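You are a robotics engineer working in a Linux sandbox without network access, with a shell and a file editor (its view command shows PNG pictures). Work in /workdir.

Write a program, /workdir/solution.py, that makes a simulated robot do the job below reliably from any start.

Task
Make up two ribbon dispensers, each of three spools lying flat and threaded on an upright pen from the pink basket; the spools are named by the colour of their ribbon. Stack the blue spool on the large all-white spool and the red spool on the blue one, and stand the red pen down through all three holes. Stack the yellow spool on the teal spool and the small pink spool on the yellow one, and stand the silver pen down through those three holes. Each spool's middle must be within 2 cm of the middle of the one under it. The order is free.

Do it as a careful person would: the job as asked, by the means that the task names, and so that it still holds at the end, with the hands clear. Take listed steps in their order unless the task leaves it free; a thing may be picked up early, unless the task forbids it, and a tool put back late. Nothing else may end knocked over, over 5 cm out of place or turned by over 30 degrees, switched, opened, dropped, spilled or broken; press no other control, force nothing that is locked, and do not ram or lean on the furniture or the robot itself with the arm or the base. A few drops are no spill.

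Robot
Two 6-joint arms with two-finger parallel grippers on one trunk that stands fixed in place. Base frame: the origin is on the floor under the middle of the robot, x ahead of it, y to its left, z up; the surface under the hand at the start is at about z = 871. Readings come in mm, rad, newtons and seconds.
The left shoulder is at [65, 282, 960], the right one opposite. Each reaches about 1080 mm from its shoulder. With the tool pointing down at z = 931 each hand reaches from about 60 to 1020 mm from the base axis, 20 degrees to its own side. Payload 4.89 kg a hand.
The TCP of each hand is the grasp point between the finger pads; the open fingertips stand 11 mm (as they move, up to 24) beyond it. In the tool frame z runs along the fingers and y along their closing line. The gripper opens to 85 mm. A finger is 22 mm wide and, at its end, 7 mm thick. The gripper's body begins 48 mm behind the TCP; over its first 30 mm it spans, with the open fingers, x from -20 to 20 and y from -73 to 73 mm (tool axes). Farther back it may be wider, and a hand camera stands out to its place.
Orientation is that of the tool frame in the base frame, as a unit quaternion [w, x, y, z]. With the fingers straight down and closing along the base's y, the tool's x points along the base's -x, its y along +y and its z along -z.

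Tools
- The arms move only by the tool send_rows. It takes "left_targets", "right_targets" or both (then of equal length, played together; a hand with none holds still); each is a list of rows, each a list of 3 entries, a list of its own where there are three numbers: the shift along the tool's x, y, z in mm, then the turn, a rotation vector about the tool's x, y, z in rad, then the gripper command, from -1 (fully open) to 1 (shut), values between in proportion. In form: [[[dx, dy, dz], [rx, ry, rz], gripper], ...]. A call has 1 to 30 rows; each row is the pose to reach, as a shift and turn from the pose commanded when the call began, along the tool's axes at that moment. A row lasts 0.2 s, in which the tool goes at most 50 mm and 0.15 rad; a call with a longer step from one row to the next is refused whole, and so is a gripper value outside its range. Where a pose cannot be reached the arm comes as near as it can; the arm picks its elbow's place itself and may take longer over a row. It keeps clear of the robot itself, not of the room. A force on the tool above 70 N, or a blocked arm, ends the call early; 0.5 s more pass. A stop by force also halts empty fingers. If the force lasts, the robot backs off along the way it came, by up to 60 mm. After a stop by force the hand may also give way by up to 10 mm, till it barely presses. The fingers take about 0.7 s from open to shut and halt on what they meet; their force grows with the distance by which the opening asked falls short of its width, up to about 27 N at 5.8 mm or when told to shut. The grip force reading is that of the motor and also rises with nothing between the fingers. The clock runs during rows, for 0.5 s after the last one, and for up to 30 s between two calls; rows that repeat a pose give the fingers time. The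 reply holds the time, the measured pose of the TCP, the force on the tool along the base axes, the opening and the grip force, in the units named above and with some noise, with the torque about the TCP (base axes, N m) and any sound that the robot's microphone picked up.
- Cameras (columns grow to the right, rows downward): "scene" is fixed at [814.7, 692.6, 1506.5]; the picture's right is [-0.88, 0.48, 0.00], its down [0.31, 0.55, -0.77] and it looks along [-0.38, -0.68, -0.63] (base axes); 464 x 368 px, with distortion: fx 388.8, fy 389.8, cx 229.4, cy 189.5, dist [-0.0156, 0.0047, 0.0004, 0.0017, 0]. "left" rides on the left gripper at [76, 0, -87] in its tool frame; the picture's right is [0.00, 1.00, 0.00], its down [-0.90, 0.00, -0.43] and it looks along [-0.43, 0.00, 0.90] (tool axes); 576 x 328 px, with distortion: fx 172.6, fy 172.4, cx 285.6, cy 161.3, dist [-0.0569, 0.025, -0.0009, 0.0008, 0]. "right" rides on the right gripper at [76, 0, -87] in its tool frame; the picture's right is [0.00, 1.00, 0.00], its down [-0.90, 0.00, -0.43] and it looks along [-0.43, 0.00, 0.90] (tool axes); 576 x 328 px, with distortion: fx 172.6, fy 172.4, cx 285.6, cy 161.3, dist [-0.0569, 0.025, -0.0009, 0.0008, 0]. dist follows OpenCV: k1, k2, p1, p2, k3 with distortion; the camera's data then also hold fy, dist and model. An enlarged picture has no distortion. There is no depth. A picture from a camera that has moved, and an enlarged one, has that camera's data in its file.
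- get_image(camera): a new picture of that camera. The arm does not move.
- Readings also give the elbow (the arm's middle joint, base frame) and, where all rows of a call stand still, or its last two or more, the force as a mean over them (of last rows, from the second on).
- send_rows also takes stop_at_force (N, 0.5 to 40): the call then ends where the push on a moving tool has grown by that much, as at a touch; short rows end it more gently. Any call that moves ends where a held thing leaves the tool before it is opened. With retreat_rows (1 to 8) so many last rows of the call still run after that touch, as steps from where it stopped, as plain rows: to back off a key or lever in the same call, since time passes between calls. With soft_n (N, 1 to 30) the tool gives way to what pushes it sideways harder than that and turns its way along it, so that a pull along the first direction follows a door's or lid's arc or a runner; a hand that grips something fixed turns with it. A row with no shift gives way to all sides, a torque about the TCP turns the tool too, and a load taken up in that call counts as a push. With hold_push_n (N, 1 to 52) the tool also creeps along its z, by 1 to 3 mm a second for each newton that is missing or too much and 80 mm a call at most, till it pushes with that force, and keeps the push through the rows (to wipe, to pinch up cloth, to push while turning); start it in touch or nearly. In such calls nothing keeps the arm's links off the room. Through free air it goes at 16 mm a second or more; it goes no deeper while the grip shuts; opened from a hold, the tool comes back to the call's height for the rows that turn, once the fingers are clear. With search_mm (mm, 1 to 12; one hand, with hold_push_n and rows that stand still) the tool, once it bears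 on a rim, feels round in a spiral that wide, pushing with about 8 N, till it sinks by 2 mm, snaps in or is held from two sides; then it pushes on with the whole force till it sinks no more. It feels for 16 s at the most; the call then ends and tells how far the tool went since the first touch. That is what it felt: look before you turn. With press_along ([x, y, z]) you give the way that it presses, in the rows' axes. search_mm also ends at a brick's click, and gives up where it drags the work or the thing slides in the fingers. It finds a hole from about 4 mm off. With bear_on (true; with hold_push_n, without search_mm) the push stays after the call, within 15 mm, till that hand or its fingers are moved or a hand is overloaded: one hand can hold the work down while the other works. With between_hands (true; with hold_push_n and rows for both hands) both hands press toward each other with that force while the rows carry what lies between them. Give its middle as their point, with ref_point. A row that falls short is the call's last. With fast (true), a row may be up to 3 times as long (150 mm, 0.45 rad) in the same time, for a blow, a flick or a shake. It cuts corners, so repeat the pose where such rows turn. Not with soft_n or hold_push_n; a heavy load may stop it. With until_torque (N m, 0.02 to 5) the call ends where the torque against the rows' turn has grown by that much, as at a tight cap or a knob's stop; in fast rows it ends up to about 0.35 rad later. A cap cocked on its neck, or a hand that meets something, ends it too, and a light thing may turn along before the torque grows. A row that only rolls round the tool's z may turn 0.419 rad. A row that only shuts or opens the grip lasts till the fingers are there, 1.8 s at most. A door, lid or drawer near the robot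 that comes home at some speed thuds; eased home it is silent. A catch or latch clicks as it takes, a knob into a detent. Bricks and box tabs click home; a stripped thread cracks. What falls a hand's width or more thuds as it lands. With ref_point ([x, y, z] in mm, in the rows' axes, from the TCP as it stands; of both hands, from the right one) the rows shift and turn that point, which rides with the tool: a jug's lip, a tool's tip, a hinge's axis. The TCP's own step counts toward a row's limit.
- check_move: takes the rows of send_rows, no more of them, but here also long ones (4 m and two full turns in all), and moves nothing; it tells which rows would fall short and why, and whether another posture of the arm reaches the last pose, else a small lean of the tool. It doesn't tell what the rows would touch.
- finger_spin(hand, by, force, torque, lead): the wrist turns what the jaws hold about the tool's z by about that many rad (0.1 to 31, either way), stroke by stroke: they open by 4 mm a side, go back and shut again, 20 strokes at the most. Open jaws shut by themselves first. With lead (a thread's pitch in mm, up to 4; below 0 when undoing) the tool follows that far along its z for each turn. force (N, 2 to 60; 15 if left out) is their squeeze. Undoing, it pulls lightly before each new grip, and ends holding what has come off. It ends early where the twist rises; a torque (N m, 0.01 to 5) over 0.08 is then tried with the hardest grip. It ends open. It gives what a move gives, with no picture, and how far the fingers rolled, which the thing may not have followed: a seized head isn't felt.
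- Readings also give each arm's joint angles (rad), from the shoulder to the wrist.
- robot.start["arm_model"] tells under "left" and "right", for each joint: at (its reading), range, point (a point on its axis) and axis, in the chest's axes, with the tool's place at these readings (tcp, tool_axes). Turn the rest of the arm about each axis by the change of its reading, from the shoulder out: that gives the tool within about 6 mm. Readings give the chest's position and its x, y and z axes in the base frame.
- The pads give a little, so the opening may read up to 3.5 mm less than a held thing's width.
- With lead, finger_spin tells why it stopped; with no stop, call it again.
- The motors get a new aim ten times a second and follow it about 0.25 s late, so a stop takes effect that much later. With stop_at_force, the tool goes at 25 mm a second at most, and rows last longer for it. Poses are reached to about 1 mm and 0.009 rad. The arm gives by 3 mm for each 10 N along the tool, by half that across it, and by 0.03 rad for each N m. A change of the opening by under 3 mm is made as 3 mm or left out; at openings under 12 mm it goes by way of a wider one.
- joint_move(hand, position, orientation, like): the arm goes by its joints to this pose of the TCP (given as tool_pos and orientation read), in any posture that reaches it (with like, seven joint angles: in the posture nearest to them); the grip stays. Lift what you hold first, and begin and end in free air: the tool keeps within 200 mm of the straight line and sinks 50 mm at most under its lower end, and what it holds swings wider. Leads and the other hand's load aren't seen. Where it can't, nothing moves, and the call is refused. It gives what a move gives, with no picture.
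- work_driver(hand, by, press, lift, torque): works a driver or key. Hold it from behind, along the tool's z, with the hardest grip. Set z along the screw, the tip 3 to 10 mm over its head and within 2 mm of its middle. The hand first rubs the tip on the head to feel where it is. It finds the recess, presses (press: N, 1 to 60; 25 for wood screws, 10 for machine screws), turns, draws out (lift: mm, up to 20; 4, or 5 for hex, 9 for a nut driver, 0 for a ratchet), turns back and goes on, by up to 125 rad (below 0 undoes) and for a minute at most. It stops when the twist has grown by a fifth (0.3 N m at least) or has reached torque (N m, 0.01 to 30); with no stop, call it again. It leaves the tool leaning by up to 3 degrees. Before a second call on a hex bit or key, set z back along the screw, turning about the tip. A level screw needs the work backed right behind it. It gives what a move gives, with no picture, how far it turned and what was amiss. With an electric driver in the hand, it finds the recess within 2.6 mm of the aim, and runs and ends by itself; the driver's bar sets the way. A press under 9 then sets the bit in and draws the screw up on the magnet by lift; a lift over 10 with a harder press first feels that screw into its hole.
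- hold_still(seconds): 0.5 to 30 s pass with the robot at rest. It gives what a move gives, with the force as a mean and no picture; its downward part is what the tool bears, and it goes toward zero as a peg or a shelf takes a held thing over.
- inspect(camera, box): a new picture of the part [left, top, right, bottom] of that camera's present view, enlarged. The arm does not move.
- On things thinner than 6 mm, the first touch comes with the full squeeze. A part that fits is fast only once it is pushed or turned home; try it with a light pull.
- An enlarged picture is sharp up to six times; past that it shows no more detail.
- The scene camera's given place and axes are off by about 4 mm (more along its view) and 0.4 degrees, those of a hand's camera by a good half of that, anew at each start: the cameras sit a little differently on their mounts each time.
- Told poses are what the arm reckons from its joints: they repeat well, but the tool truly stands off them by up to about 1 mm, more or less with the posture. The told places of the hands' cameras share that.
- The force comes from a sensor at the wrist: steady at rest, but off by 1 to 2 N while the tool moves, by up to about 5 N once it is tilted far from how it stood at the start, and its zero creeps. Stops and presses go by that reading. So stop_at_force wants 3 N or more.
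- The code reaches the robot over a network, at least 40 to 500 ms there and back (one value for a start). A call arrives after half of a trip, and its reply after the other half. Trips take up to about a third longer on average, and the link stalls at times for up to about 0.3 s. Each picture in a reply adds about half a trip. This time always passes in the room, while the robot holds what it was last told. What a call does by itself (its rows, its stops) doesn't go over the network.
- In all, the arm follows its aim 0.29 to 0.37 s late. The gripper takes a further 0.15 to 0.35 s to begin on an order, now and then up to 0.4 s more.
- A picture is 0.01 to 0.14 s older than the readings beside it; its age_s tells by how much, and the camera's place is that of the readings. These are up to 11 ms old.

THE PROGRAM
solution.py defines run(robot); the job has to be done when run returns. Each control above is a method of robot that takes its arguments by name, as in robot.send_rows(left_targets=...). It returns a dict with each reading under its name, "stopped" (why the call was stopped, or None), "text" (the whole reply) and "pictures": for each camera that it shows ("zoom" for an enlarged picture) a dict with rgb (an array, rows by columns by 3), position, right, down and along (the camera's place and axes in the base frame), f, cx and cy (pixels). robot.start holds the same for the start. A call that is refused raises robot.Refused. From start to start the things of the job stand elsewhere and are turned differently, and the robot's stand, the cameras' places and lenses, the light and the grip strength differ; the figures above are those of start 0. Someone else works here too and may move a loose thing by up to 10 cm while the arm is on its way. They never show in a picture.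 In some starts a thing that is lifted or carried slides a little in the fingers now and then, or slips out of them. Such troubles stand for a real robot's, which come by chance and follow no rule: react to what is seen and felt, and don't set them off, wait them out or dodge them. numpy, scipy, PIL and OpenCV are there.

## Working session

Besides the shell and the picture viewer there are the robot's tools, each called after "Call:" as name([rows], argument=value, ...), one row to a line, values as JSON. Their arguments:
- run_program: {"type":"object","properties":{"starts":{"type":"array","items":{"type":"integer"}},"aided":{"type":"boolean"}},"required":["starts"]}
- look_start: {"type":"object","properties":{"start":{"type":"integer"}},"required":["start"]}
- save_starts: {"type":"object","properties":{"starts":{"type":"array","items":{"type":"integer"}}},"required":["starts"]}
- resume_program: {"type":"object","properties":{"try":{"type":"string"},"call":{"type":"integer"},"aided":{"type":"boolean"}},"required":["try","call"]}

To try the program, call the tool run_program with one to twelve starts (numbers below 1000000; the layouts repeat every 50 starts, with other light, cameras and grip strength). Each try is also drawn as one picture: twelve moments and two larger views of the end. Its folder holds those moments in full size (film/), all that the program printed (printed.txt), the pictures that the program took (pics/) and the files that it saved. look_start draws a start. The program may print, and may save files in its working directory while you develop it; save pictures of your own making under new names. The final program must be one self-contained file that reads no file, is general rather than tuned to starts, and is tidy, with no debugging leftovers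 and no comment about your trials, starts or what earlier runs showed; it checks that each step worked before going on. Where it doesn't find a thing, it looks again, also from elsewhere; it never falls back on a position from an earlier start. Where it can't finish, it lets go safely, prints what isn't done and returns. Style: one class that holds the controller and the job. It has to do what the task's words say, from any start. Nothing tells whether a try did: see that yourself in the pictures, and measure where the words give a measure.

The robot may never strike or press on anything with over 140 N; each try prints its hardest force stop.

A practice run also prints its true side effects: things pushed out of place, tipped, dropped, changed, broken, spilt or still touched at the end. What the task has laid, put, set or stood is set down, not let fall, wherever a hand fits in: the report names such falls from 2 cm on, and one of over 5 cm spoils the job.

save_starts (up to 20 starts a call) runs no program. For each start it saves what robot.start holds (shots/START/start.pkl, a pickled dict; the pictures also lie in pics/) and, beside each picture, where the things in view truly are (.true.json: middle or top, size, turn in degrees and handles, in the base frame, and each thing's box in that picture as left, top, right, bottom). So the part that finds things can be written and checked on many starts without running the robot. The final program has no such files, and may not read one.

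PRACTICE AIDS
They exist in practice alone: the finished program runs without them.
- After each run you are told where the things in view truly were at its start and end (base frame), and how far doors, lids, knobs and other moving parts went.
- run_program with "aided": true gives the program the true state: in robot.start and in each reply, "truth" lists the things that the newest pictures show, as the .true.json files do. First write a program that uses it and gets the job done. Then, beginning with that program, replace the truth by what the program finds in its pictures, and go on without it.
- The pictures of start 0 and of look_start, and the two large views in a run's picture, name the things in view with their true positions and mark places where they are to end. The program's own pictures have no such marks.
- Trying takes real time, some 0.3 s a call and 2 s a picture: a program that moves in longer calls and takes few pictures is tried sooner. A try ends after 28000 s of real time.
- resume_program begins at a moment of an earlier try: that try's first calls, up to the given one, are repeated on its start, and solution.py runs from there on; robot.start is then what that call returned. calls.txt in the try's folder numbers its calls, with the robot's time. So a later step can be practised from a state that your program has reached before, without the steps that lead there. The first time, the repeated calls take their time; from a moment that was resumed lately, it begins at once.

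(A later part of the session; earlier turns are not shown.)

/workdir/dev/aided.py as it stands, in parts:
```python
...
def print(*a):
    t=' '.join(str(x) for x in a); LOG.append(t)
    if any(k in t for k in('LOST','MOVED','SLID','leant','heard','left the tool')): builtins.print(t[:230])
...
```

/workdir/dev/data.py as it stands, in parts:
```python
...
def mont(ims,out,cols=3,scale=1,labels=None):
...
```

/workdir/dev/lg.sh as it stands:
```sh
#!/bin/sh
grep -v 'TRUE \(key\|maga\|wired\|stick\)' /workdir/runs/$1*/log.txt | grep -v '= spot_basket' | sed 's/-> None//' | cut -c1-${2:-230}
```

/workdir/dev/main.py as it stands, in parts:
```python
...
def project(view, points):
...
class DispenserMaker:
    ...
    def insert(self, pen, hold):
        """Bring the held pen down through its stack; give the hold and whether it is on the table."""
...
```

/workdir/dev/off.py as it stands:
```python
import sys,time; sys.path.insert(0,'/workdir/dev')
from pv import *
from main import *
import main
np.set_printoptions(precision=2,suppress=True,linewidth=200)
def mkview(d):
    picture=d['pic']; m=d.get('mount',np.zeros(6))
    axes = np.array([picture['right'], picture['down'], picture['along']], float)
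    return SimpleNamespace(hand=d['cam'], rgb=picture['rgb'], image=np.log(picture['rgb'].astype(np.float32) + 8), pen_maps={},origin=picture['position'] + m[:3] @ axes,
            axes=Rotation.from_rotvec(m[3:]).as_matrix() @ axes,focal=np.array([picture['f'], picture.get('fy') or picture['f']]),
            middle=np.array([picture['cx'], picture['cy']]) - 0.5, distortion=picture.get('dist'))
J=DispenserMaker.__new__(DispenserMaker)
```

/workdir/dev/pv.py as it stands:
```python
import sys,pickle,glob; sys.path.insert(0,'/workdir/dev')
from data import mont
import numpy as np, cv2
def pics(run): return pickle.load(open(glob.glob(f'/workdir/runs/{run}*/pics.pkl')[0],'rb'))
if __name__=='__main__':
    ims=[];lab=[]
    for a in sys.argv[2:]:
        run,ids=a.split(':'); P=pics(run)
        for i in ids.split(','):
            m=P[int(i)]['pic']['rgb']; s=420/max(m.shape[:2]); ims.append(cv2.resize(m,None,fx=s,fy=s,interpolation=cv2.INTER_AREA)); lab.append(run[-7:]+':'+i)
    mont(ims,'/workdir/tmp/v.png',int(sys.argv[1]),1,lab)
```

Call:
run_program(starts=[71,72,73,74,75,76,77,78,79,100,101,102], aided=true)

```text
start 71: the program ran to its end; ended at 409 s after 213 calls; force stops 0; side effects: none; picture: runs/014_start71/film.png
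truly, at the start (base frame, mm): ribbon spool middle [860.0, 290.0, 881.0], turned -90.0 degrees; ribbon spool middle [730.0, 190.0, 896.0], turned -90.0 degrees; ribbon spool middle [616.0, 324.0, 878.0], turned -93.0 degrees; ribbon spool middle [761.0, 296.0, 881.0], turned 63.0 degrees; ribbon spool middle [870.0, 160.0, 893.0], turned -90.0 degrees; ribbon spool middle [617.0, 98.0, 883.0], turned -61.0 degrees; pen middle [781.0, -346.0, 952.0], turned -98.0 degrees; pen middle [782.0, -282.0, 947.0], turned -91.0 degrees; glue stick cap middle [672.0, -280.0, 967.0], turned -90.0 degrees; wristwatch middle [648.0, -139.0, 877.0], turned -82.0 degrees; glue stick middle [672.0, -280.0, 915.0], turned -90.0 degrees; lipstick case middle [678.0, -193.0, 882.0], turned -96.0 degrees; key middle [729.0, 52.0, 876.0], turned -50.0 degrees; wired bead ring middle [676.0, -35.0, 877.0], turned -90.0 degrees; wired bead ring middle [769.0, 101.0, 877.0], turned -70.0 degrees; key middle [711.0, 2.0, 876.0], turned -70.0 degrees
truly, at the end (base frame, mm): ribbon spool middle [730.0, 189.0, 931.0], turned -93.0 degrees; ribbon spool middle [730.0, 190.0, 896.0], turned -90.0 degrees; ribbon spool middle [731.0, 189.0, 948.0], turned -92.0 degrees; ribbon spool middle [871.0, 160.0, 926.0], turned 66.0 degrees; ribbon spool middle [870.0, 160.0, 893.0], turned -90.0 degrees; ribbon spool middle [871.0, 161.0, 948.0], turned -61.0 degrees; pen middle [870.0, 160.0, 956.0], turned -70.0 degrees; pen middle [732.0, 190.0, 946.0], turned -81.0 degrees; glue stick cap middle [672.0, -280.0, 967.0], turned -90.0 degrees; bag of foam balls middle [700.0, -513.0, 1162.0], turned -90.0 degrees; pattern packet middle [710.0, -492.0, 1111.0], turned -76.0 degrees; magazine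 middle [691.0, -517.0, 1105.0], turned -88.0 degrees; magazine middle [691.0, -519.0, 1099.0], turned -94.0 degrees; magazine middle [691.0, -527.0, 1091.0], turned -94.0 degrees; book middle [687.0, -527.0, 1069.0], turned -90.0 degrees; magazine middle [695.0, -507.0, 1048.0], turned -94.0 degrees
#26 58.1 l [832.6, 226.4, 951.2] F [0.3, 0.3, 0.0] w 0.0 rows 10  HARNESS let go of yellow 
#61 111.5 l [810.2, 226.4, 963.7] F [0.0, 0.2, 0.0] w 0.0 rows 10  HARNESS let go of blue 
end calls 213 pics 64 sim 409 standing ['silver pen', 'red pen'] {'transfer': 6, 'locate': 4, 'lean_over': 2, 'sight_pen': 2, 'pick_up_pen': 0, 'lay_pen': 0}

start 72: the program ran to its end; ended at 390 s after 201 calls; force stops 0; side effects: none; picture: runs/014_start72/film.png
truly, at the start (base frame, mm): ribbon spool middle [797.0, 267.0, 881.0], turned -124.0 degrees; ribbon spool middle [680.0, 190.0, 896.0], turned -90.0 degrees; ribbon spool middle [574.0, 240.0, 878.0], turned -28.0 degrees; ribbon spool middle [682.0, 307.0, 881.0], turned 100.0 degrees; ribbon spool middle [820.0, 160.0, 893.0], turned -90.0 degrees; ribbon spool middle [559.0, 83.0, 883.0], turned 174.0 degrees; pen middle [731.0, -346.0, 952.0], turned -98.0 degrees; pen middle [732.0, -282.0, 947.0], turned -91.0 degrees; glue stick cap middle [622.0, -280.0, 967.0], turned -90.0 degrees; glue stick middle [622.0, -280.0, 915.0], turned -90.0 degrees; pattern packet middle [660.0, -492.0, 1111.0], turned -76.0 degrees; bag of foam balls middle [650.0, -513.0, 1162.0], turned -90.0 degrees; lipstick case middle [628.0, -193.0, 882.0], turned -96.0 degrees; magazine middle [641.0, -517.0, 1105.0], turned -88.0 degrees; wristwatch middle [598.0, -139.0, 877.0], turned -82.0 degrees; magazine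 middle [641.0, -519.0, 1099.0], turned -94.0 degrees
truly, at the end (base frame, mm): ribbon spool middle [682.0, 186.0, 931.0], turned -125.0 degrees; ribbon spool middle [680.0, 189.0, 896.0], turned -89.0 degrees; ribbon spool middle [683.0, 185.0, 948.0], turned -40.0 degrees; ribbon spool middle [821.0, 160.0, 926.0], turned 98.0 degrees; ribbon spool middle [820.0, 160.0, 893.0], turned -90.0 degrees; ribbon spool middle [822.0, 161.0, 948.0], turned 173.0 degrees; pen middle [822.0, 160.0, 956.0], turned -61.0 degrees; pen middle [682.0, 186.0, 946.0], turned -89.0 degrees; glue stick cap middle [622.0, -280.0, 967.0], turned -90.0 degrees; bag of foam balls middle [650.0, -513.0, 1162.0], turned -90.0 degrees; pattern packet middle [660.0, -492.0, 1111.0], turned -76.0 degrees; magazine middle [641.0, -517.0, 1105.0], turned -88.0 degrees; magazine middle [641.0, -519.0, 1099.0], turned -94.0 degrees; magazine middle [641.0, -527.0, 1091.0], turned -94.0 degrees; book middle [637.0, -527.0, 1069.0], turned -90.0 degrees; magazine middle [645.0, -507.0, 1048.0], turned -94.0 degrees
#82 152.4 l [694.7, 276.2, 967.4] F [-0.3, -0.3, -0.4] w 0.0 rows 12  HARNESS let go of red 
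end calls 201 pics 61 sim 390 standing ['silver pen', 'red pen'] {'transfer': 6, 'locate': 3, 'lean_over': 2, 'sight_pen': 2, 'pick_up_pen': 0, 'lay_pen': 0}

start 73: the program ran to its end; ended at 443 s after 236 calls; force stops 0; side effects: none; picture: runs/014_start73/film.png
truly, at the start (base frame, mm): ribbon spool middle [760.0, 290.0, 881.0], turned -90.0 degrees; ribbon spool middle [647.0, 200.0, 896.0], turned -144.0 degrees; ribbon spool middle [523.0, 302.0, 878.0], turned 52.0 degrees; ribbon spool middle [641.0, 310.0, 881.0], turned -43.0 degrees; ribbon spool middle [770.0, 160.0, 893.0], turned -90.0 degrees; ribbon spool middle [522.0, 175.0, 883.0], turned -8.0 degrees; pen middle [681.0, -346.0, 952.0], turned -98.0 degrees; pen middle [682.0, -282.0, 947.0], turned -91.0 degrees; glue stick cap middle [572.0, -280.0, 967.0], turned -90.0 degrees; button jar lid middle [788.0, -285.0, 1050.0], turned -90.0 degrees; glue stick middle [572.0, -280.0, 915.0], turned -90.0 degrees; lipstick case middle [578.0, -193.0, 882.0], turned -96.0 degrees; pink pen basket middle [645.0, -290.0, 900.0], turned -92.0 degrees; clasp box middle [686.0, -80.0, 928.0], turned -75.0 degrees; pattern packet middle [610.0, -492.0, 1111.0], turned -76.0 degrees; wristwatch middle [548.0, -139.0, 877.0], turned -82.0 degrees
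truly, at the end (base frame, mm): ribbon spool middle [647.0, 200.0, 931.0], turned -91.0 degrees; ribbon spool middle [647.0, 200.0, 896.0], turned -144.0 degrees; ribbon spool middle [648.0, 201.0, 948.0], turned 62.0 degrees; ribbon spool middle [770.0, 160.0, 926.0], turned -42.0 degrees; ribbon spool middle [770.0, 160.0, 893.0], turned -90.0 degrees; ribbon spool middle [770.0, 160.0, 948.0], turned -10.0 degrees; pen middle [770.0, 160.0, 956.0], turned -80.0 degrees; pen middle [648.0, 201.0, 946.0], turned -81.0 degrees; bag of foam balls middle [600.0, -513.0, 1162.0], turned -90.0 degrees; glue stick cap middle [572.0, -280.0, 967.0], turned -90.0 degrees; pattern packet middle [610.0, -492.0, 1111.0], turned -76.0 degrees; magazine middle [591.0, -517.0, 1105.0], turned -88.0 degrees; magazine middle [591.0, -519.0, 1099.0], turned -94.0 degrees; magazine middle [591.0, -527.0, 1091.0], turned -94.0 degrees; book middle [587.0, -527.0, 1069.0], turned -90.0 degrees; magazine middle [595.0, -507.0, 1048.0], turned -94.0 degrees
#26 54.2 l [739.8, 259.1, 950.8] F [0.9, 0.8, 0.2] w 0.0 rows 14  HARNESS let go of yellow 
#117 205.8 l [639.4, 288.6, 967.4] F [0.2, -0.4, 0.4] w 0.0 rows 12  HARNESS let go of red 
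end calls 236 pics 71 sim 443 standing ['silver pen', 'red pen'] {'transfer': 7, 'locate': 5, 'lean_over': 2, 'sight_pen': 2, 'pick_up_pen': 0, 'lay_pen': 0}

start 74: the program ran to its end; ended at 527 s after 274 calls; force stops 0; side effects: table ribbon tipped; table ribbon was pushed out of place; table ribbon was dropped, not set down; picture: runs/014_start74/film.png
truly, at the start (base frame, mm): ribbon spool middle [803.0, 310.0, 881.0], turned -16.0 degrees; ribbon spool middle [680.0, 240.0, 896.0], turned -90.0 degrees; ribbon spool middle [594.0, 369.0, 878.0], turned 173.0 degrees; ribbon spool middle [694.0, 330.0, 881.0], turned 95.0 degrees; ribbon spool middle [820.0, 210.0, 893.0], turned -90.0 degrees; ribbon spool middle [599.0, 158.0, 883.0], turned 26.0 degrees; pen middle [731.0, -296.0, 952.0], turned -98.0 degrees; pen middle [732.0, -232.0, 947.0], turned -91.0 degrees; glue stick cap middle [622.0, -230.0, 967.0], turned -90.0 degrees; glue stick middle [622.0, -230.0, 915.0], turned -90.0 degrees; wristwatch middle [598.0, -89.0, 877.0], turned -82.0 degrees; lipstick case middle [628.0, -143.0, 882.0], turned -96.0 degrees; key middle [679.0, 102.0, 876.0], turned -50.0 degrees; key middle [661.0, 52.0, 876.0], turned -70.0 degrees; wired bead ring middle [719.0, 151.0, 877.0], turned -70.0 degrees; wired bead ring middle [626.0, 15.0, 877.0], turned -90.0 degrees
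truly, at the end (base frame, mm): ribbon spool middle [685.0, 235.0, 911.0], turned -39.0 degrees; ribbon spool middle [644.0, 195.0, 896.0], turned -91.0 degrees; ribbon spool middle [645.0, 344.0, 878.0], turned -178.0 degrees; ribbon spool middle [820.0, 210.0, 926.0], turned 95.0 degrees; ribbon spool middle [820.0, 210.0, 893.0], turned -90.0 degrees; ribbon spool middle [821.0, 211.0, 948.0], turned 25.0 degrees; pen middle [821.0, 210.0, 956.0], turned -80.0 degrees; pen middle [732.0, -232.0, 947.0], turned -91.0 degrees; bag of foam balls middle [650.0, -463.0, 1162.0], turned -90.0 degrees; pattern packet middle [660.0, -442.0, 1111.0], turned -76.0 degrees; magazine middle [641.0, -467.0, 1105.0], turned -88.0 degrees; magazine middle [641.0, -469.0, 1099.0], turned -94.0 degrees; magazine middle [641.0, -477.0, 1091.0], turned -94.0 degrees; book middle [637.0, -477.0, 1069.0], turned -90.0 degrees; glue stick cap middle [622.0, -230.0, 967.0], turned -90.0 degrees; magazine middle [645.0, -457.0, 1048.0], turned -94.0 degrees
#44 86.6 l [679.7, 240.4, 949.2] F [0.0, 0.2, -0.2] w 19.9 rows 7  HARNESS let go of blue 
Trouble: the blue spool was not found
#92 175.4 l [694.5, 325.5, 979.5] F [-0.2, -0.3, 0.2] w 0.0 rows 11  HARNESS let go of red 
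Trouble: the blue spool was not found
Trouble: the spools for the red pen are not stacked
Trouble: the blue spool was not found
Trouble: the blue spool was not found
Trouble: the spools for the red pen are not stacked
Trouble: the blue spool was not found
Trouble: the blue spool was not found
Trouble: the spools for the red pen are not stacked
Not done: the dispenser of the white, blue, red spools and the red pen.
end calls 274 pics 87 sim 527 standing ['silver pen'] {'transfer': 9, 'locate': 7, 'lean_over': 1, 'sight_pen': 2, 'pick_up_pen': 0, 'lay_pen': 0}

start 75: the program ran to its end; ended at 413 s after 212 calls; force stops 0; side effects: none; picture: runs/014_start75/film.png
truly, at the start (base frame, mm): ribbon spool middle [810.0, 290.0, 881.0], turned -90.0 degrees; ribbon spool middle [680.0, 190.0, 896.0], turned -90.0 degrees; ribbon spool middle [576.0, 207.0, 878.0], turned 115.0 degrees; ribbon spool middle [706.0, 334.0, 881.0], turned 3.0 degrees; ribbon spool middle [850.0, 136.0, 893.0], turned 7.0 degrees; ribbon spool middle [587.0, 68.0, 883.0], turned 80.0 degrees; pen middle [731.0, -346.0, 952.0], turned -98.0 degrees; pen middle [732.0, -282.0, 947.0], turned -91.0 degrees; glue stick cap middle [622.0, -280.0, 967.0], turned -90.0 degrees; glue stick middle [622.0, -280.0, 915.0], turned -90.0 degrees; lipstick case middle [628.0, -193.0, 882.0], turned -96.0 degrees; wristwatch middle [598.0, -139.0, 877.0], turned -82.0 degrees; pattern packet middle [660.0, -492.0, 1111.0], turned -76.0 degrees; pink pen basket middle [695.0, -290.0, 900.0], turned -92.0 degrees; button jar lid middle [838.0, -285.0, 1050.0], turned -90.0 degrees; bag of foam balls middle [650.0, -513.0, 1162.0], turned -90.0 degrees
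truly, at the end (base frame, mm): ribbon spool middle [679.0, 190.0, 931.0], turned -84.0 degrees; ribbon spool middle [680.0, 190.0, 896.0], turned -90.0 degrees; ribbon spool middle [680.0, 189.0, 948.0], turned 115.0 degrees; ribbon spool middle [849.0, 136.0, 926.0], turned 3.0 degrees; ribbon spool middle [850.0, 136.0, 893.0], turned 7.0 degrees; ribbon spool middle [850.0, 136.0, 948.0], turned 80.0 degrees; pen middle [849.0, 136.0, 956.0], turned -79.0 degrees; pen middle [680.0, 190.0, 946.0], turned -81.0 degrees; glue stick cap middle [622.0, -280.0, 967.0], turned -90.0 degrees; bag of foam balls middle [650.0, -513.0, 1162.0], turned -90.0 degrees; pattern packet middle [660.0, -492.0, 1111.0], turned -76.0 degrees; magazine middle [641.0, -517.0, 1105.0], turned -88.0 degrees; magazine middle [641.0, -519.0, 1099.0], turned -94.0 degrees; magazine middle [641.0, -527.0, 1091.0], turned -94.0 degrees; book middle [637.0, -527.0, 1069.0], turned -90.0 degrees; magazine middle [645.0, -507.0, 1048.0], turned -94.0 degrees
#42 83.2 l [750.6, 241.4, 948.2] F [-0.6, -0.2, 0.4] w 0.0 rows 9  HARNESS let go of blue 
#77 137.9 l [636.0, 68.9, 977.8] F [-0.9, 0.5, 0.3] w 0.0 rows 16  HARNESS let go of pink 
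end calls 212 pics 64 sim 413 standing ['silver pen', 'red pen'] {'transfer': 6, 'locate': 4, 'lean_over': 2, 'sight_pen': 2, 'pick_up_pen': 0, 'lay_pen': 0}

start 76: the program ran to its end; ended at 548 s after 301 calls; force stops 0; side effects: table ribbon tipped; ribbon tipped; picture: runs/014_start76/film.png
truly, at the start (base frame, mm): ribbon spool middle [878.0, 367.0, 881.0], turned 95.0 degrees; ribbon spool middle [730.0, 240.0, 896.0], turned -90.0 degrees; ribbon spool middle [619.0, 315.0, 878.0], turned -8.0 degrees; ribbon spool middle [769.0, 346.0, 881.0], turned -86.0 degrees; ribbon spool middle [866.0, 197.0, 893.0], turned -63.0 degrees; ribbon spool middle [590.0, 158.0, 883.0], turned -70.0 degrees; pen middle [781.0, -296.0, 952.0], turned -98.0 degrees; pen middle [782.0, -232.0, 947.0], turned -91.0 degrees; glue stick cap middle [672.0, -230.0, 967.0], turned -90.0 degrees; glue stick middle [672.0, -230.0, 915.0], turned -90.0 degrees; wristwatch middle [648.0, -89.0, 877.0], turned -82.0 degrees; lipstick case middle [678.0, -143.0, 882.0], turned -96.0 degrees; wired bead ring middle [676.0, 15.0, 877.0], turned -90.0 degrees; pink pen basket middle [745.0, -240.0, 900.0], turned -92.0 degrees; clasp box middle [787.0, -30.0, 928.0], turned -75.0 degrees; pattern packet middle [710.0, -442.0, 1111.0], turned -76.0 degrees
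truly, at the end (base frame, mm): ribbon spool middle [785.0, 279.0, 906.0], turned 107.0 degrees; ribbon spool middle [730.0, 240.0, 896.0], turned -90.0 degrees; ribbon spool middle [648.0, 228.0, 878.0], turned -10.0 degrees; ribbon spool middle [868.0, 197.0, 926.0], turned 124.0 degrees; ribbon spool middle [866.0, 196.0, 893.0], turned -63.0 degrees; ribbon spool middle [869.0, 198.0, 948.0], turned -69.0 degrees; pen middle [870.0, 197.0, 956.0], turned -61.0 degrees; pen middle [782.0, -232.0, 947.0], turned -90.0 degrees; bag of foam balls middle [700.0, -463.0, 1162.0], turned -90.0 degrees; magazine middle [691.0, -467.0, 1105.0], turned -88.0 degrees; pattern packet middle [710.0, -442.0, 1111.0], turned -76.0 degrees; magazine middle [691.0, -469.0, 1099.0], turned -94.0 degrees; magazine middle [691.0, -477.0, 1091.0], turned -94.0 degrees; book middle [687.0, -477.0, 1069.0], turned -90.0 degrees; glue stick cap middle [672.0, -230.0, 967.0], turned -90.0 degrees; magazine middle [696.0, -457.0, 1048.0], turned -94.0 degrees
#33 62.4 l [868.4, 196.6, 948.7] F [0.3, 0.4, 0.2] w 0.0 rows 6  HARNESS let go of yellow 
#70 116.9 l [730.6, 238.7, 947.7] F [0.1, 0.6, -0.3] w 0.0 rows 7  HARNESS let go of blue 
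Trouble: the blue spool was not found
Trouble: the blue spool was not found
Trouble: the spools for the red pen are not stacked
Trouble: the blue spool was not found
Trouble: the blue spool was not found
Trouble: the spools for the red pen are not stacked
Trouble: the blue spool was not found
Trouble: the blue spool was not found
Trouble: the spools for the red pen are not stacked
Not done: the dispenser of the white, blue, red spools and the red pen.
end calls 301 pics 99 sim 548 standing ['silver pen'] {'transfer': 10, 'locate': 10, 'lean_over': 1, 'sight_pen': 1, 'pick_up_pen': 0, 'lay_pen': 0}

start 77: the program ran to its end; ended at 471 s after 216 calls; force stops 0; side effects: none; picture: runs/014_start77/film.png
truly, at the start (base frame, mm): ribbon spool middle [860.0, 340.0, 881.0], turned -90.0 degrees; ribbon spool middle [730.0, 240.0, 896.0], turned -90.0 degrees; ribbon spool middle [627.0, 280.0, 878.0], turned 83.0 degrees; ribbon spool middle [754.0, 373.0, 881.0], turned 147.0 degrees; ribbon spool middle [915.0, 196.0, 893.0], turned -10.0 degrees; ribbon spool middle [634.0, 92.0, 883.0], turned -83.0 degrees; pen middle [781.0, -296.0, 952.0], turned -98.0 degrees; pen middle [782.0, -232.0, 947.0], turned -91.0 degrees; glue stick cap middle [672.0, -230.0, 967.0], turned -90.0 degrees; wristwatch middle [648.0, -89.0, 877.0], turned -82.0 degrees; glue stick middle [672.0, -230.0, 915.0], turned -90.0 degrees; lipstick case middle [678.0, -143.0, 882.0], turned -96.0 degrees; wired bead ring middle [676.0, 15.0, 877.0], turned -90.0 degrees; clasp box middle [787.0, -30.0, 928.0], turned -75.0 degrees; key middle [711.0, 52.0, 876.0], turned -70.0 degrees; pink pen basket middle [745.0, -240.0, 900.0], turned -92.0 degrees
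truly, at the end (base frame, mm): ribbon spool middle [731.0, 235.0, 931.0], turned -84.0 degrees; ribbon spool middle [730.0, 239.0, 896.0], turned -90.0 degrees; ribbon spool middle [732.0, 235.0, 948.0], turned 76.0 degrees; ribbon spool middle [915.0, 197.0, 926.0], turned 147.0 degrees; ribbon spool middle [915.0, 196.0, 893.0], turned -10.0 degrees; ribbon spool middle [913.0, 197.0, 948.0], turned -83.0 degrees; pen middle [913.0, 197.0, 956.0], turned -66.0 degrees; pen middle [732.0, 235.0, 946.0], turned -61.0 degrees; bag of foam balls middle [700.0, -463.0, 1162.0], turned -90.0 degrees; magazine middle [691.0, -467.0, 1105.0], turned -88.0 degrees; pattern packet middle [710.0, -442.0, 1111.0], turned -76.0 degrees; magazine middle [691.0, -469.0, 1099.0], turned -94.0 degrees; magazine middle [691.0, -477.0, 1091.0], turned -94.0 degrees; book middle [687.0, -477.0, 1069.0], turned -90.0 degrees; glue stick cap middle [672.0, -230.0, 967.0], turned -90.0 degrees; magazine middle [696.0, -457.0, 1048.0], turned -94.0 degrees
#42 94.9 l [802.3, 290.3, 948.5] F [0.1, -0.2, 0.1] w 0.0 rows 8  HARNESS let go of blue 
#93 192.4 l [742.5, 324.9, 966.9] F [-0.4, -0.4, -0.3] w 0.0 rows 12  HARNESS let go of red 
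end calls 216 pics 66 sim 471 standing ['silver pen', 'red pen'] {'transfer': 6, 'locate': 4, 'lean_over': 2, 'sight_pen': 3, 'pick_up_pen': 0, 'lay_pen': 0}

start 78: the program ran to its end; ended at 402 s after 218 calls; force stops 0; side effects: none; picture: runs/014_start78/film.png
truly, at the start (base frame, mm): ribbon spool middle [760.0, 240.0, 881.0], turned -90.0 degrees; ribbon spool middle [644.0, 155.0, 896.0], turned 63.0 degrees; ribbon spool middle [520.0, 230.0, 878.0], turned -90.0 degrees; ribbon spool middle [629.0, 279.0, 881.0], turned -179.0 degrees; ribbon spool middle [759.0, 82.0, 893.0], turned -95.0 degrees; ribbon spool middle [505.0, 110.0, 883.0], turned -90.0 degrees; pen middle [681.0, -396.0, 952.0], turned -98.0 degrees; pen middle [682.0, -332.0, 947.0], turned -91.0 degrees; glue stick cap middle [572.0, -330.0, 967.0], turned -90.0 degrees; glue stick middle [572.0, -330.0, 915.0], turned -90.0 degrees; lipstick case middle [578.0, -243.0, 882.0], turned -96.0 degrees; wristwatch middle [548.0, -189.0, 877.0], turned -82.0 degrees; clasp box middle [686.0, -130.0, 928.0], turned -75.0 degrees; button jar lid middle [788.0, -335.0, 1050.0], turned -90.0 degrees; pin box middle [684.0, -128.0, 908.0], turned -40.0 degrees; pink pen basket middle [645.0, -340.0, 900.0], turned -92.0 degrees
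truly, at the end (base frame, mm): ribbon spool middle [644.0, 155.0, 931.0], turned -89.0 degrees; ribbon spool middle [644.0, 155.0, 896.0], turned 63.0 degrees; ribbon spool middle [643.0, 156.0, 948.0], turned -87.0 degrees; ribbon spool middle [758.0, 83.0, 926.0], turned -179.0 degrees; ribbon spool middle [759.0, 82.0, 893.0], turned -94.0 degrees; ribbon spool middle [757.0, 82.0, 948.0], turned -89.0 degrees; pen middle [757.0, 81.0, 956.0], turned -78.0 degrees; pen middle [644.0, 157.0, 946.0], turned -65.0 degrees; glue stick cap middle [572.0, -330.0, 967.0], turned -90.0 degrees; bag of foam balls middle [600.0, -563.0, 1162.0], turned -90.0 degrees; pattern packet middle [610.0, -542.0, 1111.0], turned -76.0 degrees; glue stick middle [572.0, -330.0, 915.0], turned -90.0 degrees; magazine middle [591.0, -567.0, 1105.0], turned -88.0 degrees; magazine middle [591.0, -569.0, 1099.0], turned -94.0 degrees; magazine middle [591.0, -577.0, 1091.0], turned -94.0 degrees; magazine middle [595.0, -557.0, 1048.0], turned -94.0 degrees
#26 54.3 l [732.2, 195.1, 955.2] F [-1.0, -0.4, 0.3] w 0.0 rows 14  HARNESS let go of yellow 
#93 159.7 l [635.2, 238.1, 967.1] F [-0.5, 0.2, 0.6] w 0.0 rows 12  HARNESS let go of red 
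end calls 218 pics 67 sim 402 standing ['silver pen', 'red pen'] {'transfer': 6, 'locate': 4, 'lean_over': 2, 'sight_pen': 2, 'pick_up_pen': 0, 'lay_pen': 0}

start 79: the program ran to its end; ended at 405 s after 210 calls; force stops 0; side effects: table ribbon was dropped, not set down; picture: runs/014_start79/film.png
truly, at the start (base frame, mm): ribbon spool middle [786.0, 320.0, 881.0], turned -79.0 degrees; ribbon spool middle [709.0, 202.0, 896.0], turned 10.0 degrees; ribbon spool middle [564.0, 305.0, 878.0], turned -166.0 degrees; ribbon spool middle [690.0, 300.0, 881.0], turned -90.0 degrees; ribbon spool middle [820.0, 160.0, 893.0], turned -90.0 degrees; ribbon spool middle [592.0, 105.0, 883.0], turned -123.0 degrees; pen middle [731.0, -346.0, 952.0], turned -98.0 degrees; pen middle [732.0, -282.0, 947.0], turned -91.0 degrees; glue stick cap middle [622.0, -280.0, 967.0], turned -90.0 degrees; glue stick middle [622.0, -280.0, 915.0], turned -90.0 degrees; pattern packet middle [660.0, -492.0, 1111.0], turned -76.0 degrees; bag of foam balls middle [650.0, -513.0, 1162.0], turned -90.0 degrees; lipstick case middle [628.0, -193.0, 882.0], turned -96.0 degrees; wristwatch middle [598.0, -139.0, 877.0], turned -82.0 degrees; magazine middle [641.0, -517.0, 1105.0], turned -88.0 degrees; magazine middle [641.0, -519.0, 1099.0], turned -94.0 degrees
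truly, at the end (base frame, mm): ribbon spool middle [707.0, 201.0, 931.0], turned -83.0 degrees; ribbon spool middle [708.0, 201.0, 896.0], turned 12.0 degrees; ribbon spool middle [708.0, 201.0, 948.0], turned -165.0 degrees; ribbon spool middle [821.0, 159.0, 926.0], turned -90.0 degrees; ribbon spool middle [820.0, 160.0, 893.0], turned -90.0 degrees; ribbon spool middle [711.0, 98.0, 895.0], turned -119.0 degrees; pen middle [730.0, -346.0, 952.0], turned -99.0 degrees; pen middle [713.0, 196.0, 946.0], turned -82.0 degrees; glue stick cap middle [622.0, -280.0, 967.0], turned -90.0 degrees; bag of foam balls middle [650.0, -513.0, 1162.0], turned -90.0 degrees; pattern packet middle [660.0, -492.0, 1111.0], turned -76.0 degrees; magazine middle [641.0, -517.0, 1105.0], turned -88.0 degrees; magazine middle [641.0, -519.0, 1099.0], turned -94.0 degrees; magazine middle [641.0, -527.0, 1091.0], turned -94.0 degrees; book middle [637.0, -527.0, 1069.0], turned -90.0 degrees; magazine middle [645.0, -507.0, 1048.0], turned -94.0 degrees
#44 84.8 l [724.1, 211.5, 949.0] F [0.2, 1.0, 0.3] w 0.0 rows 7  HARNESS let go of blue 
#79 142.8 l [784.6, 93.5, 977.0] F [0.0, 0.0, -1.0] w 0.0 rows 15  HARNESS let go of pink 
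Trouble: the pink spool was not found
Trouble: the spools for the silver pen are not stacked
Trouble: the pink spool was not found
Trouble: the spools for the silver pen are not stacked
Trouble: the pink spool was not found
Trouble: the spools for the silver pen are not stacked
Not done: the dispenser of the teal, yellow, pink spools and the silver pen.
end calls 210 pics 68 sim 405 standing ['red pen'] {'transfer': 10, 'locate': 6, 'lean_over': 1, 'sight_pen': 1, 'pick_up_pen': 0, 'lay_pen': 0}

start 100: the program ran to its end; ended at 680 s after 291 calls; force stops 0; side effects: table ribbon tipped; picture: runs/014_start100/film.png
truly, at the start (base frame, mm): ribbon spool middle [760.0, 290.0, 881.0], turned -90.0 degrees; ribbon spool middle [653.0, 199.0, 896.0], turned -153.0 degrees; ribbon spool middle [511.0, 305.0, 878.0], turned -136.0 degrees; ribbon spool middle [659.0, 320.0, 881.0], turned 121.0 degrees; ribbon spool middle [757.0, 180.0, 894.0], turned 88.0 degrees; ribbon spool middle [502.0, 127.0, 883.0], turned 163.0 degrees; pen middle [681.0, -346.0, 952.0], turned -98.0 degrees; pen middle [682.0, -282.0, 947.0], turned -91.0 degrees; glue stick cap middle [572.0, -280.0, 967.0], turned -90.0 degrees; wristwatch middle [548.0, -139.0, 877.0], turned -82.0 degrees; glue stick middle [572.0, -280.0, 915.0], turned -90.0 degrees; lipstick case middle [578.0, -193.0, 882.0], turned -96.0 degrees; clasp box middle [687.0, -80.0, 928.0], turned -75.0 degrees; wired bead ring middle [576.0, -35.0, 877.0], turned -90.0 degrees; pin box middle [685.0, -78.0, 908.0], turned -40.0 degrees; wired bead ring middle [669.0, 101.0, 877.0], turned -70.0 degrees
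truly, at the end (base frame, mm): ribbon spool middle [704.0, 248.0, 911.0], turned -37.0 degrees; ribbon spool middle [653.0, 199.0, 896.0], turned -153.0 degrees; ribbon spool middle [511.0, 305.0, 878.0], turned -142.0 degrees; ribbon spool middle [757.0, 179.0, 926.0], turned 120.0 degrees; ribbon spool middle [757.0, 180.0, 894.0], turned 88.0 degrees; ribbon spool middle [757.0, 179.0, 948.0], turned 164.0 degrees; pen middle [755.0, 179.0, 956.0], turned -80.0 degrees; pen middle [682.0, -282.0, 947.0], turned -90.0 degrees; bag of foam balls middle [600.0, -513.0, 1162.0], turned -90.0 degrees; glue stick cap middle [572.0, -280.0, 967.0], turned -90.0 degrees; pattern packet middle [610.0, -492.0, 1111.0], turned -76.0 degrees; magazine middle [591.0, -517.0, 1105.0], turned -88.0 degrees; magazine middle [591.0, -519.0, 1099.0], turned -94.0 degrees; magazine middle [591.0, -527.0, 1091.0], turned -94.0 degrees; book middle [587.0, -527.0, 1069.0], turned -90.0 degrees; magazine middle [596.0, -507.0, 1048.0], turned -94.0 degrees
#26 64.5 l [784.0, 248.2, 950.6] F [0.2, -0.2, 0.1] w 0.0 rows 12  HARNESS let go of yellow 
#69 156.7 l [653.1, 200.4, 963.7] F [0.1, 0.2, -0.6] w 0.0 rows 7  HARNESS let go of blue 
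Trouble: the blue spool was not found
Trouble: the blue spool was not found
Trouble: the spools for the red pen are not stacked
Trouble: the blue spool was not found
Trouble: the blue spool was not found
Trouble: the spools for the red pen are not stacked
Trouble: the blue spool was not found
Trouble: the blue spool was not found
Trouble: the spools for the red pen are not stacked
Not done: the dispenser of the white, blue, red spools and the red pen.
end calls 291 pics 94 sim 680 standing ['silver pen'] {'transfer': 9, 'locate': 8, 'lean_over': 1, 'sight_pen': 1, 'pick_up_pen': 0, 'lay_pen': 0}

start 101: the program ran to its end; ended at 574 s after 228 calls; force stops 0; side effects: ribbon tipped; picture: runs/014_start101/film.png
truly, at the start (base frame, mm): ribbon spool middle [851.0, 258.0, 881.0], turned -5.0 degrees; ribbon spool middle [679.0, 179.0, 896.0], turned 92.0 degrees; ribbon spool middle [620.0, 280.0, 878.0], turned -90.0 degrees; ribbon spool middle [761.0, 212.0, 881.0], turned 90.0 degrees; ribbon spool middle [870.0, 160.0, 893.0], turned -90.0 degrees; ribbon spool middle [613.0, 80.0, 883.0], turned 179.0 degrees; pen middle [781.0, -346.0, 952.0], turned -98.0 degrees; pen middle [782.0, -282.0, 947.0], turned -91.0 degrees; glue stick cap middle [672.0, -280.0, 967.0], turned -90.0 degrees; glue stick middle [672.0, -280.0, 915.0], turned -90.0 degrees; wristwatch middle [648.0, -139.0, 877.0], turned -82.0 degrees; lipstick case middle [678.0, -193.0, 882.0], turned -96.0 degrees; pattern packet middle [710.0, -492.0, 1111.0], turned -76.0 degrees; bag of foam balls middle [700.0, -513.0, 1162.0], turned -90.0 degrees; wired bead ring middle [676.0, -35.0, 877.0], turned -90.0 degrees; clasp box middle [786.0, -80.0, 928.0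], turned -75.0 degrees
truly, at the end (base frame, mm): ribbon spool middle [680.0, 179.0, 931.0], turned -4.0 degrees; ribbon spool middle [679.0, 179.0, 896.0], turned 92.0 degrees; ribbon spool middle [679.0, 181.0, 948.0], turned -89.0 degrees; ribbon spool middle [905.0, 240.0, 901.0], turned 86.0 degrees; ribbon spool middle [871.0, 159.0, 893.0], turned -91.0 degrees; ribbon spool middle [608.0, 80.0, 883.0], turned 178.0 degrees; pen middle [780.0, -346.0, 952.0], turned -99.0 degrees; pen middle [677.0, 181.0, 946.0], turned -80.0 degrees; glue stick cap middle [672.0, -280.0, 967.0], turned -90.0 degrees; bag of foam balls middle [700.0, -513.0, 1162.0], turned -90.0 degrees; pattern packet middle [710.0, -492.0, 1111.0], turned -76.0 degrees; magazine middle [691.0, -517.0, 1105.0], turned -88.0 degrees; magazine middle [691.0, -519.0, 1099.0], turned -94.0 degrees; magazine middle [691.0, -527.0, 1091.0], turned -94.0 degrees; book middle [687.0, -527.0, 1069.0], turned -90.0 degrees; magazine middle [695.0, -507.0, 1048.0], turned -94.0 degrees
#28 73.5 l [867.8, 161.5, 957.7] F [-0.1, 0.4, -0.1] w 0.0 rows 6  HARNESS let go of yellow 
Trouble: the yellow spool was not found
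Trouble: the yellow spool was not found
Trouble: the spools for the silver pen are not stacked
Trouble: the left hand was held up on its way
Trouble: the yellow spool was not found
Trouble: the spools for the silver pen are not stacked
Trouble: the left hand was held up on its way
Trouble: the yellow spool was not found
Trouble: the spools for the silver pen are not stacked
Not done: the dispenser of the teal, yellow, pink spools and the silver pen.
end calls 228 pics 70 sim 573 standing ['red pen'] {'transfer': 8, 'locate': 4, 'lean_over': 1, 'sight_pen': 1, 'pick_up_pen': 0, 'lay_pen': 0}

start 102: the program ran to its end; ended at 558 s after 291 calls; force stops 0; side effects: ribbon tipped; picture: runs/014_start102/film.png
truly, at the start (base frame, mm): ribbon spool middle [760.0, 240.0, 881.0], turned -90.0 degrees; ribbon spool middle [630.0, 140.0, 896.0], turned -90.0 degrees; ribbon spool middle [515.0, 258.0, 878.0], turned -54.0 degrees; ribbon spool middle [625.0, 276.0, 881.0], turned 155.0 degrees; ribbon spool middle [770.0, 110.0, 893.0], turned -90.0 degrees; ribbon spool middle [554.0, 106.0, 883.0], turned 5.0 degrees; pen middle [681.0, -396.0, 952.0], turned -98.0 degrees; pen middle [682.0, -332.0, 947.0], turned -91.0 degrees; glue stick cap middle [572.0, -330.0, 967.0], turned -90.0 degrees; wired bead ring middle [669.0, 51.0, 877.0], turned -70.0 degrees; key middle [629.0, 2.0, 876.0], turned -50.0 degrees; glue stick middle [572.0, -330.0, 915.0], turned -90.0 degrees; wristwatch middle [548.0, -189.0, 877.0], turned -82.0 degrees; lipstick case middle [578.0, -243.0, 882.0], turned -96.0 degrees; key middle [611.0, -48.0, 876.0], turned -70.0 degrees; wired bead ring middle [576.0, -85.0, 877.0], turned -90.0 degrees
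truly, at the end (base frame, mm): ribbon spool middle [631.0, 139.0, 931.0], turned -87.0 degrees; ribbon spool middle [630.0, 140.0, 896.0], turned -90.0 degrees; ribbon spool middle [631.0, 140.0, 948.0], turned -51.0 degrees; ribbon spool middle [727.0, 173.0, 900.0], turned 156.0 degrees; ribbon spool middle [770.0, 110.0, 893.0], turned -90.0 degrees; ribbon spool middle [552.0, 106.0, 883.0], turned 3.0 degrees; pen middle [681.0, -396.0, 952.0], turned -100.0 degrees; pen middle [632.0, 140.0, 946.0], turned -82.0 degrees; glue stick cap middle [572.0, -330.0, 967.0], turned -90.0 degrees; bag of foam balls middle [600.0, -563.0, 1162.0], turned -90.0 degrees; pattern packet middle [610.0, -542.0, 1111.0], turned -76.0 degrees; glue stick middle [572.0, -330.0, 915.0], turned -90.0 degrees; magazine middle [591.0, -567.0, 1105.0], turned -88.0 degrees; magazine middle [591.0, -569.0, 1099.0], turned -94.0 degrees; magazine middle [591.0, -577.0, 1091.0], turned -94.0 degrees; magazine middle [595.0, -557.0, 1048.0], turned -94.0 degrees
#26 56.3 l [782.1, 186.2, 951.1] F [-0.4, 0.2, 0.2] w 0.0 rows 13  HARNESS let go of yellow 
Trouble: the yellow spool was not found
Trouble: the yellow spool was not found
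#114 217.3 l [579.0, 239.2, 967.6] F [-0.7, 0.4, 0.1] w 0.0 rows 12  HARNESS let go of red 
Trouble: the spools for the silver pen are not stacked
Trouble: the yellow spool was not found
Trouble: the yellow spool was not found
Trouble: the spools for the silver pen are not stacked
Trouble: the yellow spool was not found
Trouble: the yellow spool was not found
Trouble: the spools for the silver pen are not stacked
Not done: the dispenser of the teal, yellow, pink spools and the silver pen.
end calls 291 pics 95 sim 558 standing ['red pen'] {'transfer': 11, 'locate': 8, 'lean_over': 1, 'sight_pen': 1, 'pick_up_pen': 0, 'lay_pen': 0}
```

```bash
cd /workdir && cat > tmp/w4.py <<'E'
import sys; sys.path.insert(0,'/workdir/dev')
from off import *
ims=[];lab=[]
for run,name in (('74','blue'),('76','blue'),('79','pink'),('100','blue'),('101','yellow'),('102','yellow')):
    P=pics('014_start'+run)
    ids=[i for i,d in enumerate(P) if 'locate '+name in d['ctx']]
    print(run,name,ids,[ (k,P[ids[0]]['T'].get(name,{}).get(k)) for k in ('centre','tilt','yaw')])
    for i in ids[:3]:
        d=P[i]; v=mkview(d); m=d['pic']['rgb'].copy(); 
        t=d['T'].get(name)
        if t:
            uv=project(v,np.array([t['centre']],float))[0].astype(int)
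            m=np.pad(m,((100,100),(100,100),(0,0)))[uv[1]+30:uv[1]+170,uv[0]+30:uv[0]+170] if not d['zoom'] else m
        s=300/max(m.shape[:2]); m=cv2.resize(m,None,fx=s,fy=s,interpolation=cv2.INTER_CUBIC)
        ims.append(m); lab.append(f'{run}:{i}')
mont(ims,'/workdir/tmp/v.png',6,1,lab)
E
dev/py tmp/w4.py; for s in 74 76 79 100 101 102; do echo == $s; sh dev/lg.sh 014_start$s 150 | grep 'HARNESS\|TRUE' | head -14; done
```

```text
74 blue [15, 16, 17, 18, 19, 31, 32, 33, 34, 35, 53, 54, 55, 56, 57, 64, 65, 66, 67, 68, 71, 72, 73, 74, 75, 82, 83, 84, 85, 86] [('centre', [685.0, 235.0, 911.0]), ('tilt', 90), ('yaw', -39.0)]
76 blue [1, 2, 3, 26, 27, 28, 29, 30, 41, 42, 43, 44, 45, 61, 62, 63, 64, 65, 72, 73, 74, 75, 76, 79, 80, 81, 82, 83, 94, 95, 96, 97, 98] [('centre', [878.0, 367.0, 881.0]), ('tilt', 0), ('yaw', 95.0)]
79 pink [26, 27, 28, 29, 30, 56, 57, 58, 59, 60, 63, 64, 65, 66, 67] [('centre', [711.0, 98.0, 895.0]), ('tilt', 0), ('yaw', -119.0)]
100 blue [25, 26, 27, 28, 29, 40, 41, 42, 43, 44, 60, 61, 62, 63, 64, 71, 72, 73, 74, 75, 78, 79, 80, 81, 82, 89, 90, 91, 92, 93] [('centre', [704.0, 248.0, 911.0]), ('tilt', 90), ('yaw', -37.0)]
101 yellow [11, 12, 13, 14, 15, 26, 27, 28, 29, 30, 54, 55, 56, 57, 58, 65, 66, 67, 68, 69] [('centre', [882.0, 215.0, 915.0]), ('tilt', 31), ('yaw', 96.0)]
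102 yellow [10, 11, 12, 13, 14, 15, 30, 31, 32, 33, 34, 61, 62, 63, 64, 65, 72, 73, 74, 75, 76, 79, 80, 81, 82, 83, 90, 91, 92, 93, 94] [('centre', [739.0, 199.0, 898.0]), ('tilt', 42), ('yaw', 154.0)]
== 74
      TRUE yellow [694.0, 330.0, 881.0] -> [754.0, 171.0, 943.0] tilt 0 yaw 95.0
      TRUE yellow [754.0, 171.0, 943.0] -> [820.0, 210.0, 926.0] tilt 0 yaw 95.0
      TRUE blue [803.0, 310.0, 881.0] -> [737.0, 306.0, 942.0] tilt 0 yaw -16.0
#44 86.6 l [679.7, 240.4, 949.2] F [0.0, 0.2, -0.2] w 19.9 rows 7  HARNESS let go of blue 
      TRUE blue [737.0, 306.0, 942.0] -> [685.0, 235.0, 911.0] tilt 90 yaw -39.0
      TRUE white [680.0, 240.0, 896.0] -> [645.0, 195.0, 896.0] tilt 0 yaw -91.0
      TRUE pink [598.0, 157.0, 883.0] -> [786.0, 270.0, 977.0] tilt 0 yaw 25.0
      TRUE pink [786.0, 270.0, 977.0] -> [821.0, 211.0, 948.0] tilt 0 yaw 25.0
#92 175.4 l [694.5, 325.5, 979.5] F [-0.2, -0.3, 0.2] w 0.0 rows 11  HARNESS let go of red 
      TRUE red [594.0, 369.0, 878.0] -> [644.0, 345.0, 878.0] tilt 0 yaw 167.0
      TRUE silver pen [731.0, -296.0, 952.0] -> [706.0, -254.0, 956.0] tilt 20 yaw -106.0
      TRUE silver pen [706.0, -254.0, 956.0] -> [817.0, 211.0, 1069.0] tilt 1 yaw -80.0
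      TRUE silver pen [817.0, 211.0, 1069.0] -> [821.0, 210.0, 1069.0] tilt 1 yaw -80.0
      TRUE silver pen [821.0, 210.0, 1069.0] -> [821.0, 210.0, 956.0] tilt 0 yaw -80.0
== 76
      TRUE yellow [769.0, 346.0, 881.0] -> [841.0, 268.0, 938.0] tilt 0 yaw -87.0
#33 62.4 l [868.4, 196.6, 948.7] F [0.3, 0.4, 0.2] w 0.0 rows 6  HARNESS let go of yellow 
      TRUE yellow [841.0, 268.0, 938.0] -> [839.0, 280.0, 881.0] tilt 180 yaw 124.0
      TRUE yellow [839.0, 280.0, 881.0] -> [834.0, 265.0, 938.0] tilt 180 yaw 124.0
      TRUE yellow [834.0, 265.0, 938.0] -> [868.0, 197.0, 926.0] tilt 180 yaw 124.0
      TRUE blue [878.0, 367.0, 881.0] -> [800.0, 289.0, 943.0] tilt 0 yaw 96.0
#70 116.9 l [730.6, 238.7, 947.7] F [0.1, 0.6, -0.3] w 0.0 rows 7  HARNESS let go of blue 
      TRUE blue [800.0, 289.0, 943.0] -> [785.0, 279.0, 906.0] tilt 44 yaw 107.0
      TRUE pink [590.0, 158.0, 883.0] -> [857.0, 127.0, 960.0] tilt 0 yaw -70.0
      TRUE pink [857.0, 127.0, 960.0] -> [869.0, 198.0, 948.0] tilt 0 yaw -69.0
      TRUE red [619.0, 315.0, 878.0] -> [743.0, 324.0, 972.0] tilt 0 yaw -9.0
      TRUE red [743.0, 324.0, 972.0] -> [707.0, 299.0, 970.0] tilt 1 yaw -10.0
      TRUE red [707.0, 299.0, 970.0] -> [620.0, 315.0, 878.0] tilt 0 yaw -10.0
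      TRUE silver pen [781.0, -296.0, 952.0] -> [753.0, -255.0, 956.0] tilt 20 yaw -91.0
== 79
      TRUE yellow [690.0, 300.0, 881.0] -> [868.0, 218.0, 943.0] tilt 0 yaw -90.0
      TRUE yellow [868.0, 218.0, 943.0] -> [821.0, 159.0, 926.0] tilt 0 yaw -90.0
      TRUE blue [786.0, 320.0, 881.0] -> [780.0, 252.0, 942.0] tilt 0 yaw -81.0
#44 84.8 l [724.1, 211.5, 949.0] F [0.2, 1.0, 0.3] w 0.0 rows 7  HARNESS let go of blue 
      TRUE blue [780.0, 252.0, 942.0] -> [772.0, 248.0, 881.0] tilt 0 yaw -84.0
      TRUE blue [772.0, 248.0, 881.0] -> [786.0, 238.0, 957.0] tilt 0 yaw -84.0
      TRUE blue [786.0, 238.0, 957.0] -> [707.0, 201.0, 931.0] tilt 0 yaw -83.0
#79 142.8 l [784.6, 93.5, 977.0] F [0.0, 0.0, -1.0] w 0.0 rows 15  HARNESS let go of pink 
      TRUE pink [592.0, 105.0, 883.0] -> [711.0, 98.0, 895.0] tilt 0 yaw -119.0
      TRUE red [564.0, 305.0, 878.0] -> [599.0, 256.0, 878.0] tilt 0 yaw -165.0
      TRUE red [599.0, 256.0, 878.0] -> [722.0, 288.0, 963.0] tilt 0 yaw -165.0
      TRUE red [722.0, 288.0, 963.0] -> [708.0, 201.0, 948.0] tilt 0 yaw -165.0
      TRUE red pen [732.0, -282.0, 947.0] -> [696.0, -273.0, 942.0] tilt 31 yaw -112.0
      TRUE red pen [696.0, -273.0, 942.0] -> [708.0, 201.0, 1055.0] tilt 0 yaw -81.0
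== 100
#26 64.5 l [784.0, 248.2, 950.6] F [0.2, -0.2, 0.1] w 0.0 rows 12  HARNESS let go of yellow 
      TRUE yellow [659.0, 320.0, 881.0] -> [709.0, 288.0, 896.0] tilt 32 yaw 116.0
      TRUE yellow [709.0, 288.0, 896.0] -> [719.0, 246.0, 943.0] tilt 0 yaw 121.0
      TRUE yellow [719.0, 246.0, 943.0] -> [757.0, 179.0, 926.0] tilt 1 yaw 120.0
      TRUE blue [760.0, 290.0, 881.0] -> [720.0, 253.0, 957.0] tilt 0 yaw -89.0
#69 156.7 l [653.1, 200.4, 963.7] F [0.1, 0.2, -0.6] w 0.0 rows 7  HARNESS let go of blue 
      TRUE blue [720.0, 253.0, 957.0] -> [704.0, 248.0, 911.0] tilt 90 yaw -37.0
      TRUE pink [502.0, 127.0, 883.0] -> [744.0, 110.0, 991.0] tilt 0 yaw 164.0
      TRUE pink [744.0, 110.0, 991.0] -> [757.0, 179.0, 948.0] tilt 1 yaw 164.0
      TRUE red [511.0, 305.0, 878.0] -> [668.0, 285.0, 986.0] tilt 0 yaw -136.0
      TRUE red [668.0, 285.0, 986.0] -> [597.0, 289.0, 987.0] tilt 1 yaw -136.0
      TRUE red [597.0, 289.0, 987.0] -> [511.0, 305.0, 878.0] tilt 0 yaw -141.0
      TRUE silver pen [681.0, -346.0, 952.0] -> [655.0, -303.0, 956.0] tilt 21 yaw -112.0
      TRUE silver pen [655.0, -303.0, 956.0] -> [757.0, 178.0, 1072.0] tilt 2 yaw -80.0
== 101
      TRUE yellow [761.0, 212.0, 881.0] -> [882.0, 235.0, 943.0] tilt 0 yaw 90.0
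#28 73.5 l [867.8, 161.5, 957.7] F [-0.1, 0.4, -0.1] w 0.0 rows 6  HARNESS let go of yellow 
      TRUE yellow [882.0, 235.0, 943.0] -> [882.0, 215.0, 915.0] tilt 31 yaw 96.0
      TRUE blue [851.0, 259.0, 881.0] -> [766.0, 187.0, 973.0] tilt 0 yaw -3.0
      TRUE yellow [882.0, 215.0, 915.0] -> [905.0, 240.0, 901.0] tilt 90 yaw 86.0
      TRUE blue [766.0, 187.0, 973.0] -> [680.0, 179.0, 931.0] tilt 0 yaw -4.0
      TRUE pink [613.0, 80.0, 883.0] -> [857.0, 93.0, 977.0] tilt 0 yaw 179.0
      TRUE pink [857.0, 93.0, 977.0] -> [679.0, 69.0, 979.0] tilt 0 yaw 179.0
      TRUE pink [679.0, 69.0, 979.0] -> [611.0, 80.0, 883.0] tilt 0 yaw 179.0
      TRUE red [620.0, 280.0, 878.0] -> [694.0, 263.0, 960.0] tilt 0 yaw -89.0
      TRUE red [694.0, 263.0, 960.0] -> [679.0, 181.0, 948.0] tilt 0 yaw -89.0
      TRUE red pen [782.0, -282.0, 947.0] -> [746.0, -273.0, 942.0] tilt 31 yaw -113.0
      TRUE red pen [746.0, -273.0, 942.0] -> [677.0, 181.0, 1058.0] tilt 0 yaw -80.0
      TRUE red pen [677.0, 181.0, 1058.0] -> [677.0, 181.0, 946.0] tilt 0 yaw -80.0
== 102
#26 56.3 l [782.1, 186.2, 951.1] F [-0.4, 0.2, 0.2] w 0.0 rows 13  HARNESS let go of yellow 
      TRUE yellow [625.0, 276.0, 881.0] -> [739.0, 199.0, 898.0] tilt 42 yaw 154.0
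      TRUE yellow [739.0, 199.0, 898.0] -> [737.0, 198.0, 897.0] tilt 37 yaw 149.0
      TRUE blue [760.0, 240.0, 881.0] -> [761.0, 238.0, 881.0] tilt 0 yaw -86.0
      TRUE yellow [737.0, 198.0, 897.0] -> [741.0, 191.0, 896.0] tilt 32 yaw 151.0
      TRUE blue [761.0, 238.0, 881.0] -> [703.0, 191.0, 969.0] tilt 0 yaw -87.0
      TRUE yellow [741.0, 191.0, 896.0] -> [727.0, 173.0, 900.0] tilt 90 yaw 156.0
      TRUE blue [703.0, 191.0, 969.0] -> [631.0, 139.0, 931.0] tilt 0 yaw -87.0
      TRUE pink [554.0, 106.0, 883.0] -> [783.0, 118.0, 972.0] tilt 0 yaw 4.0
      TRUE pink [783.0, 118.0, 972.0] -> [622.0, 107.0, 974.0] tilt 0 yaw 4.0
      TRUE pink [622.0, 107.0, 974.0] -> [553.0, 106.0, 883.0] tilt 0 yaw 4.0
#114 217.3 l [579.0, 239.2, 967.6] F [-0.7, 0.4, 0.1] w 0.0 rows 12  HARNESS let go of red 
      TRUE red [515.0, 258.0, 878.0] -> [514.0, 255.0, 878.0] tilt 0 yaw -52.0
      TRUE red [514.0, 255.0, 878.0] -> [647.0, 225.0, 960.0] tilt 0 yaw -51.0
```

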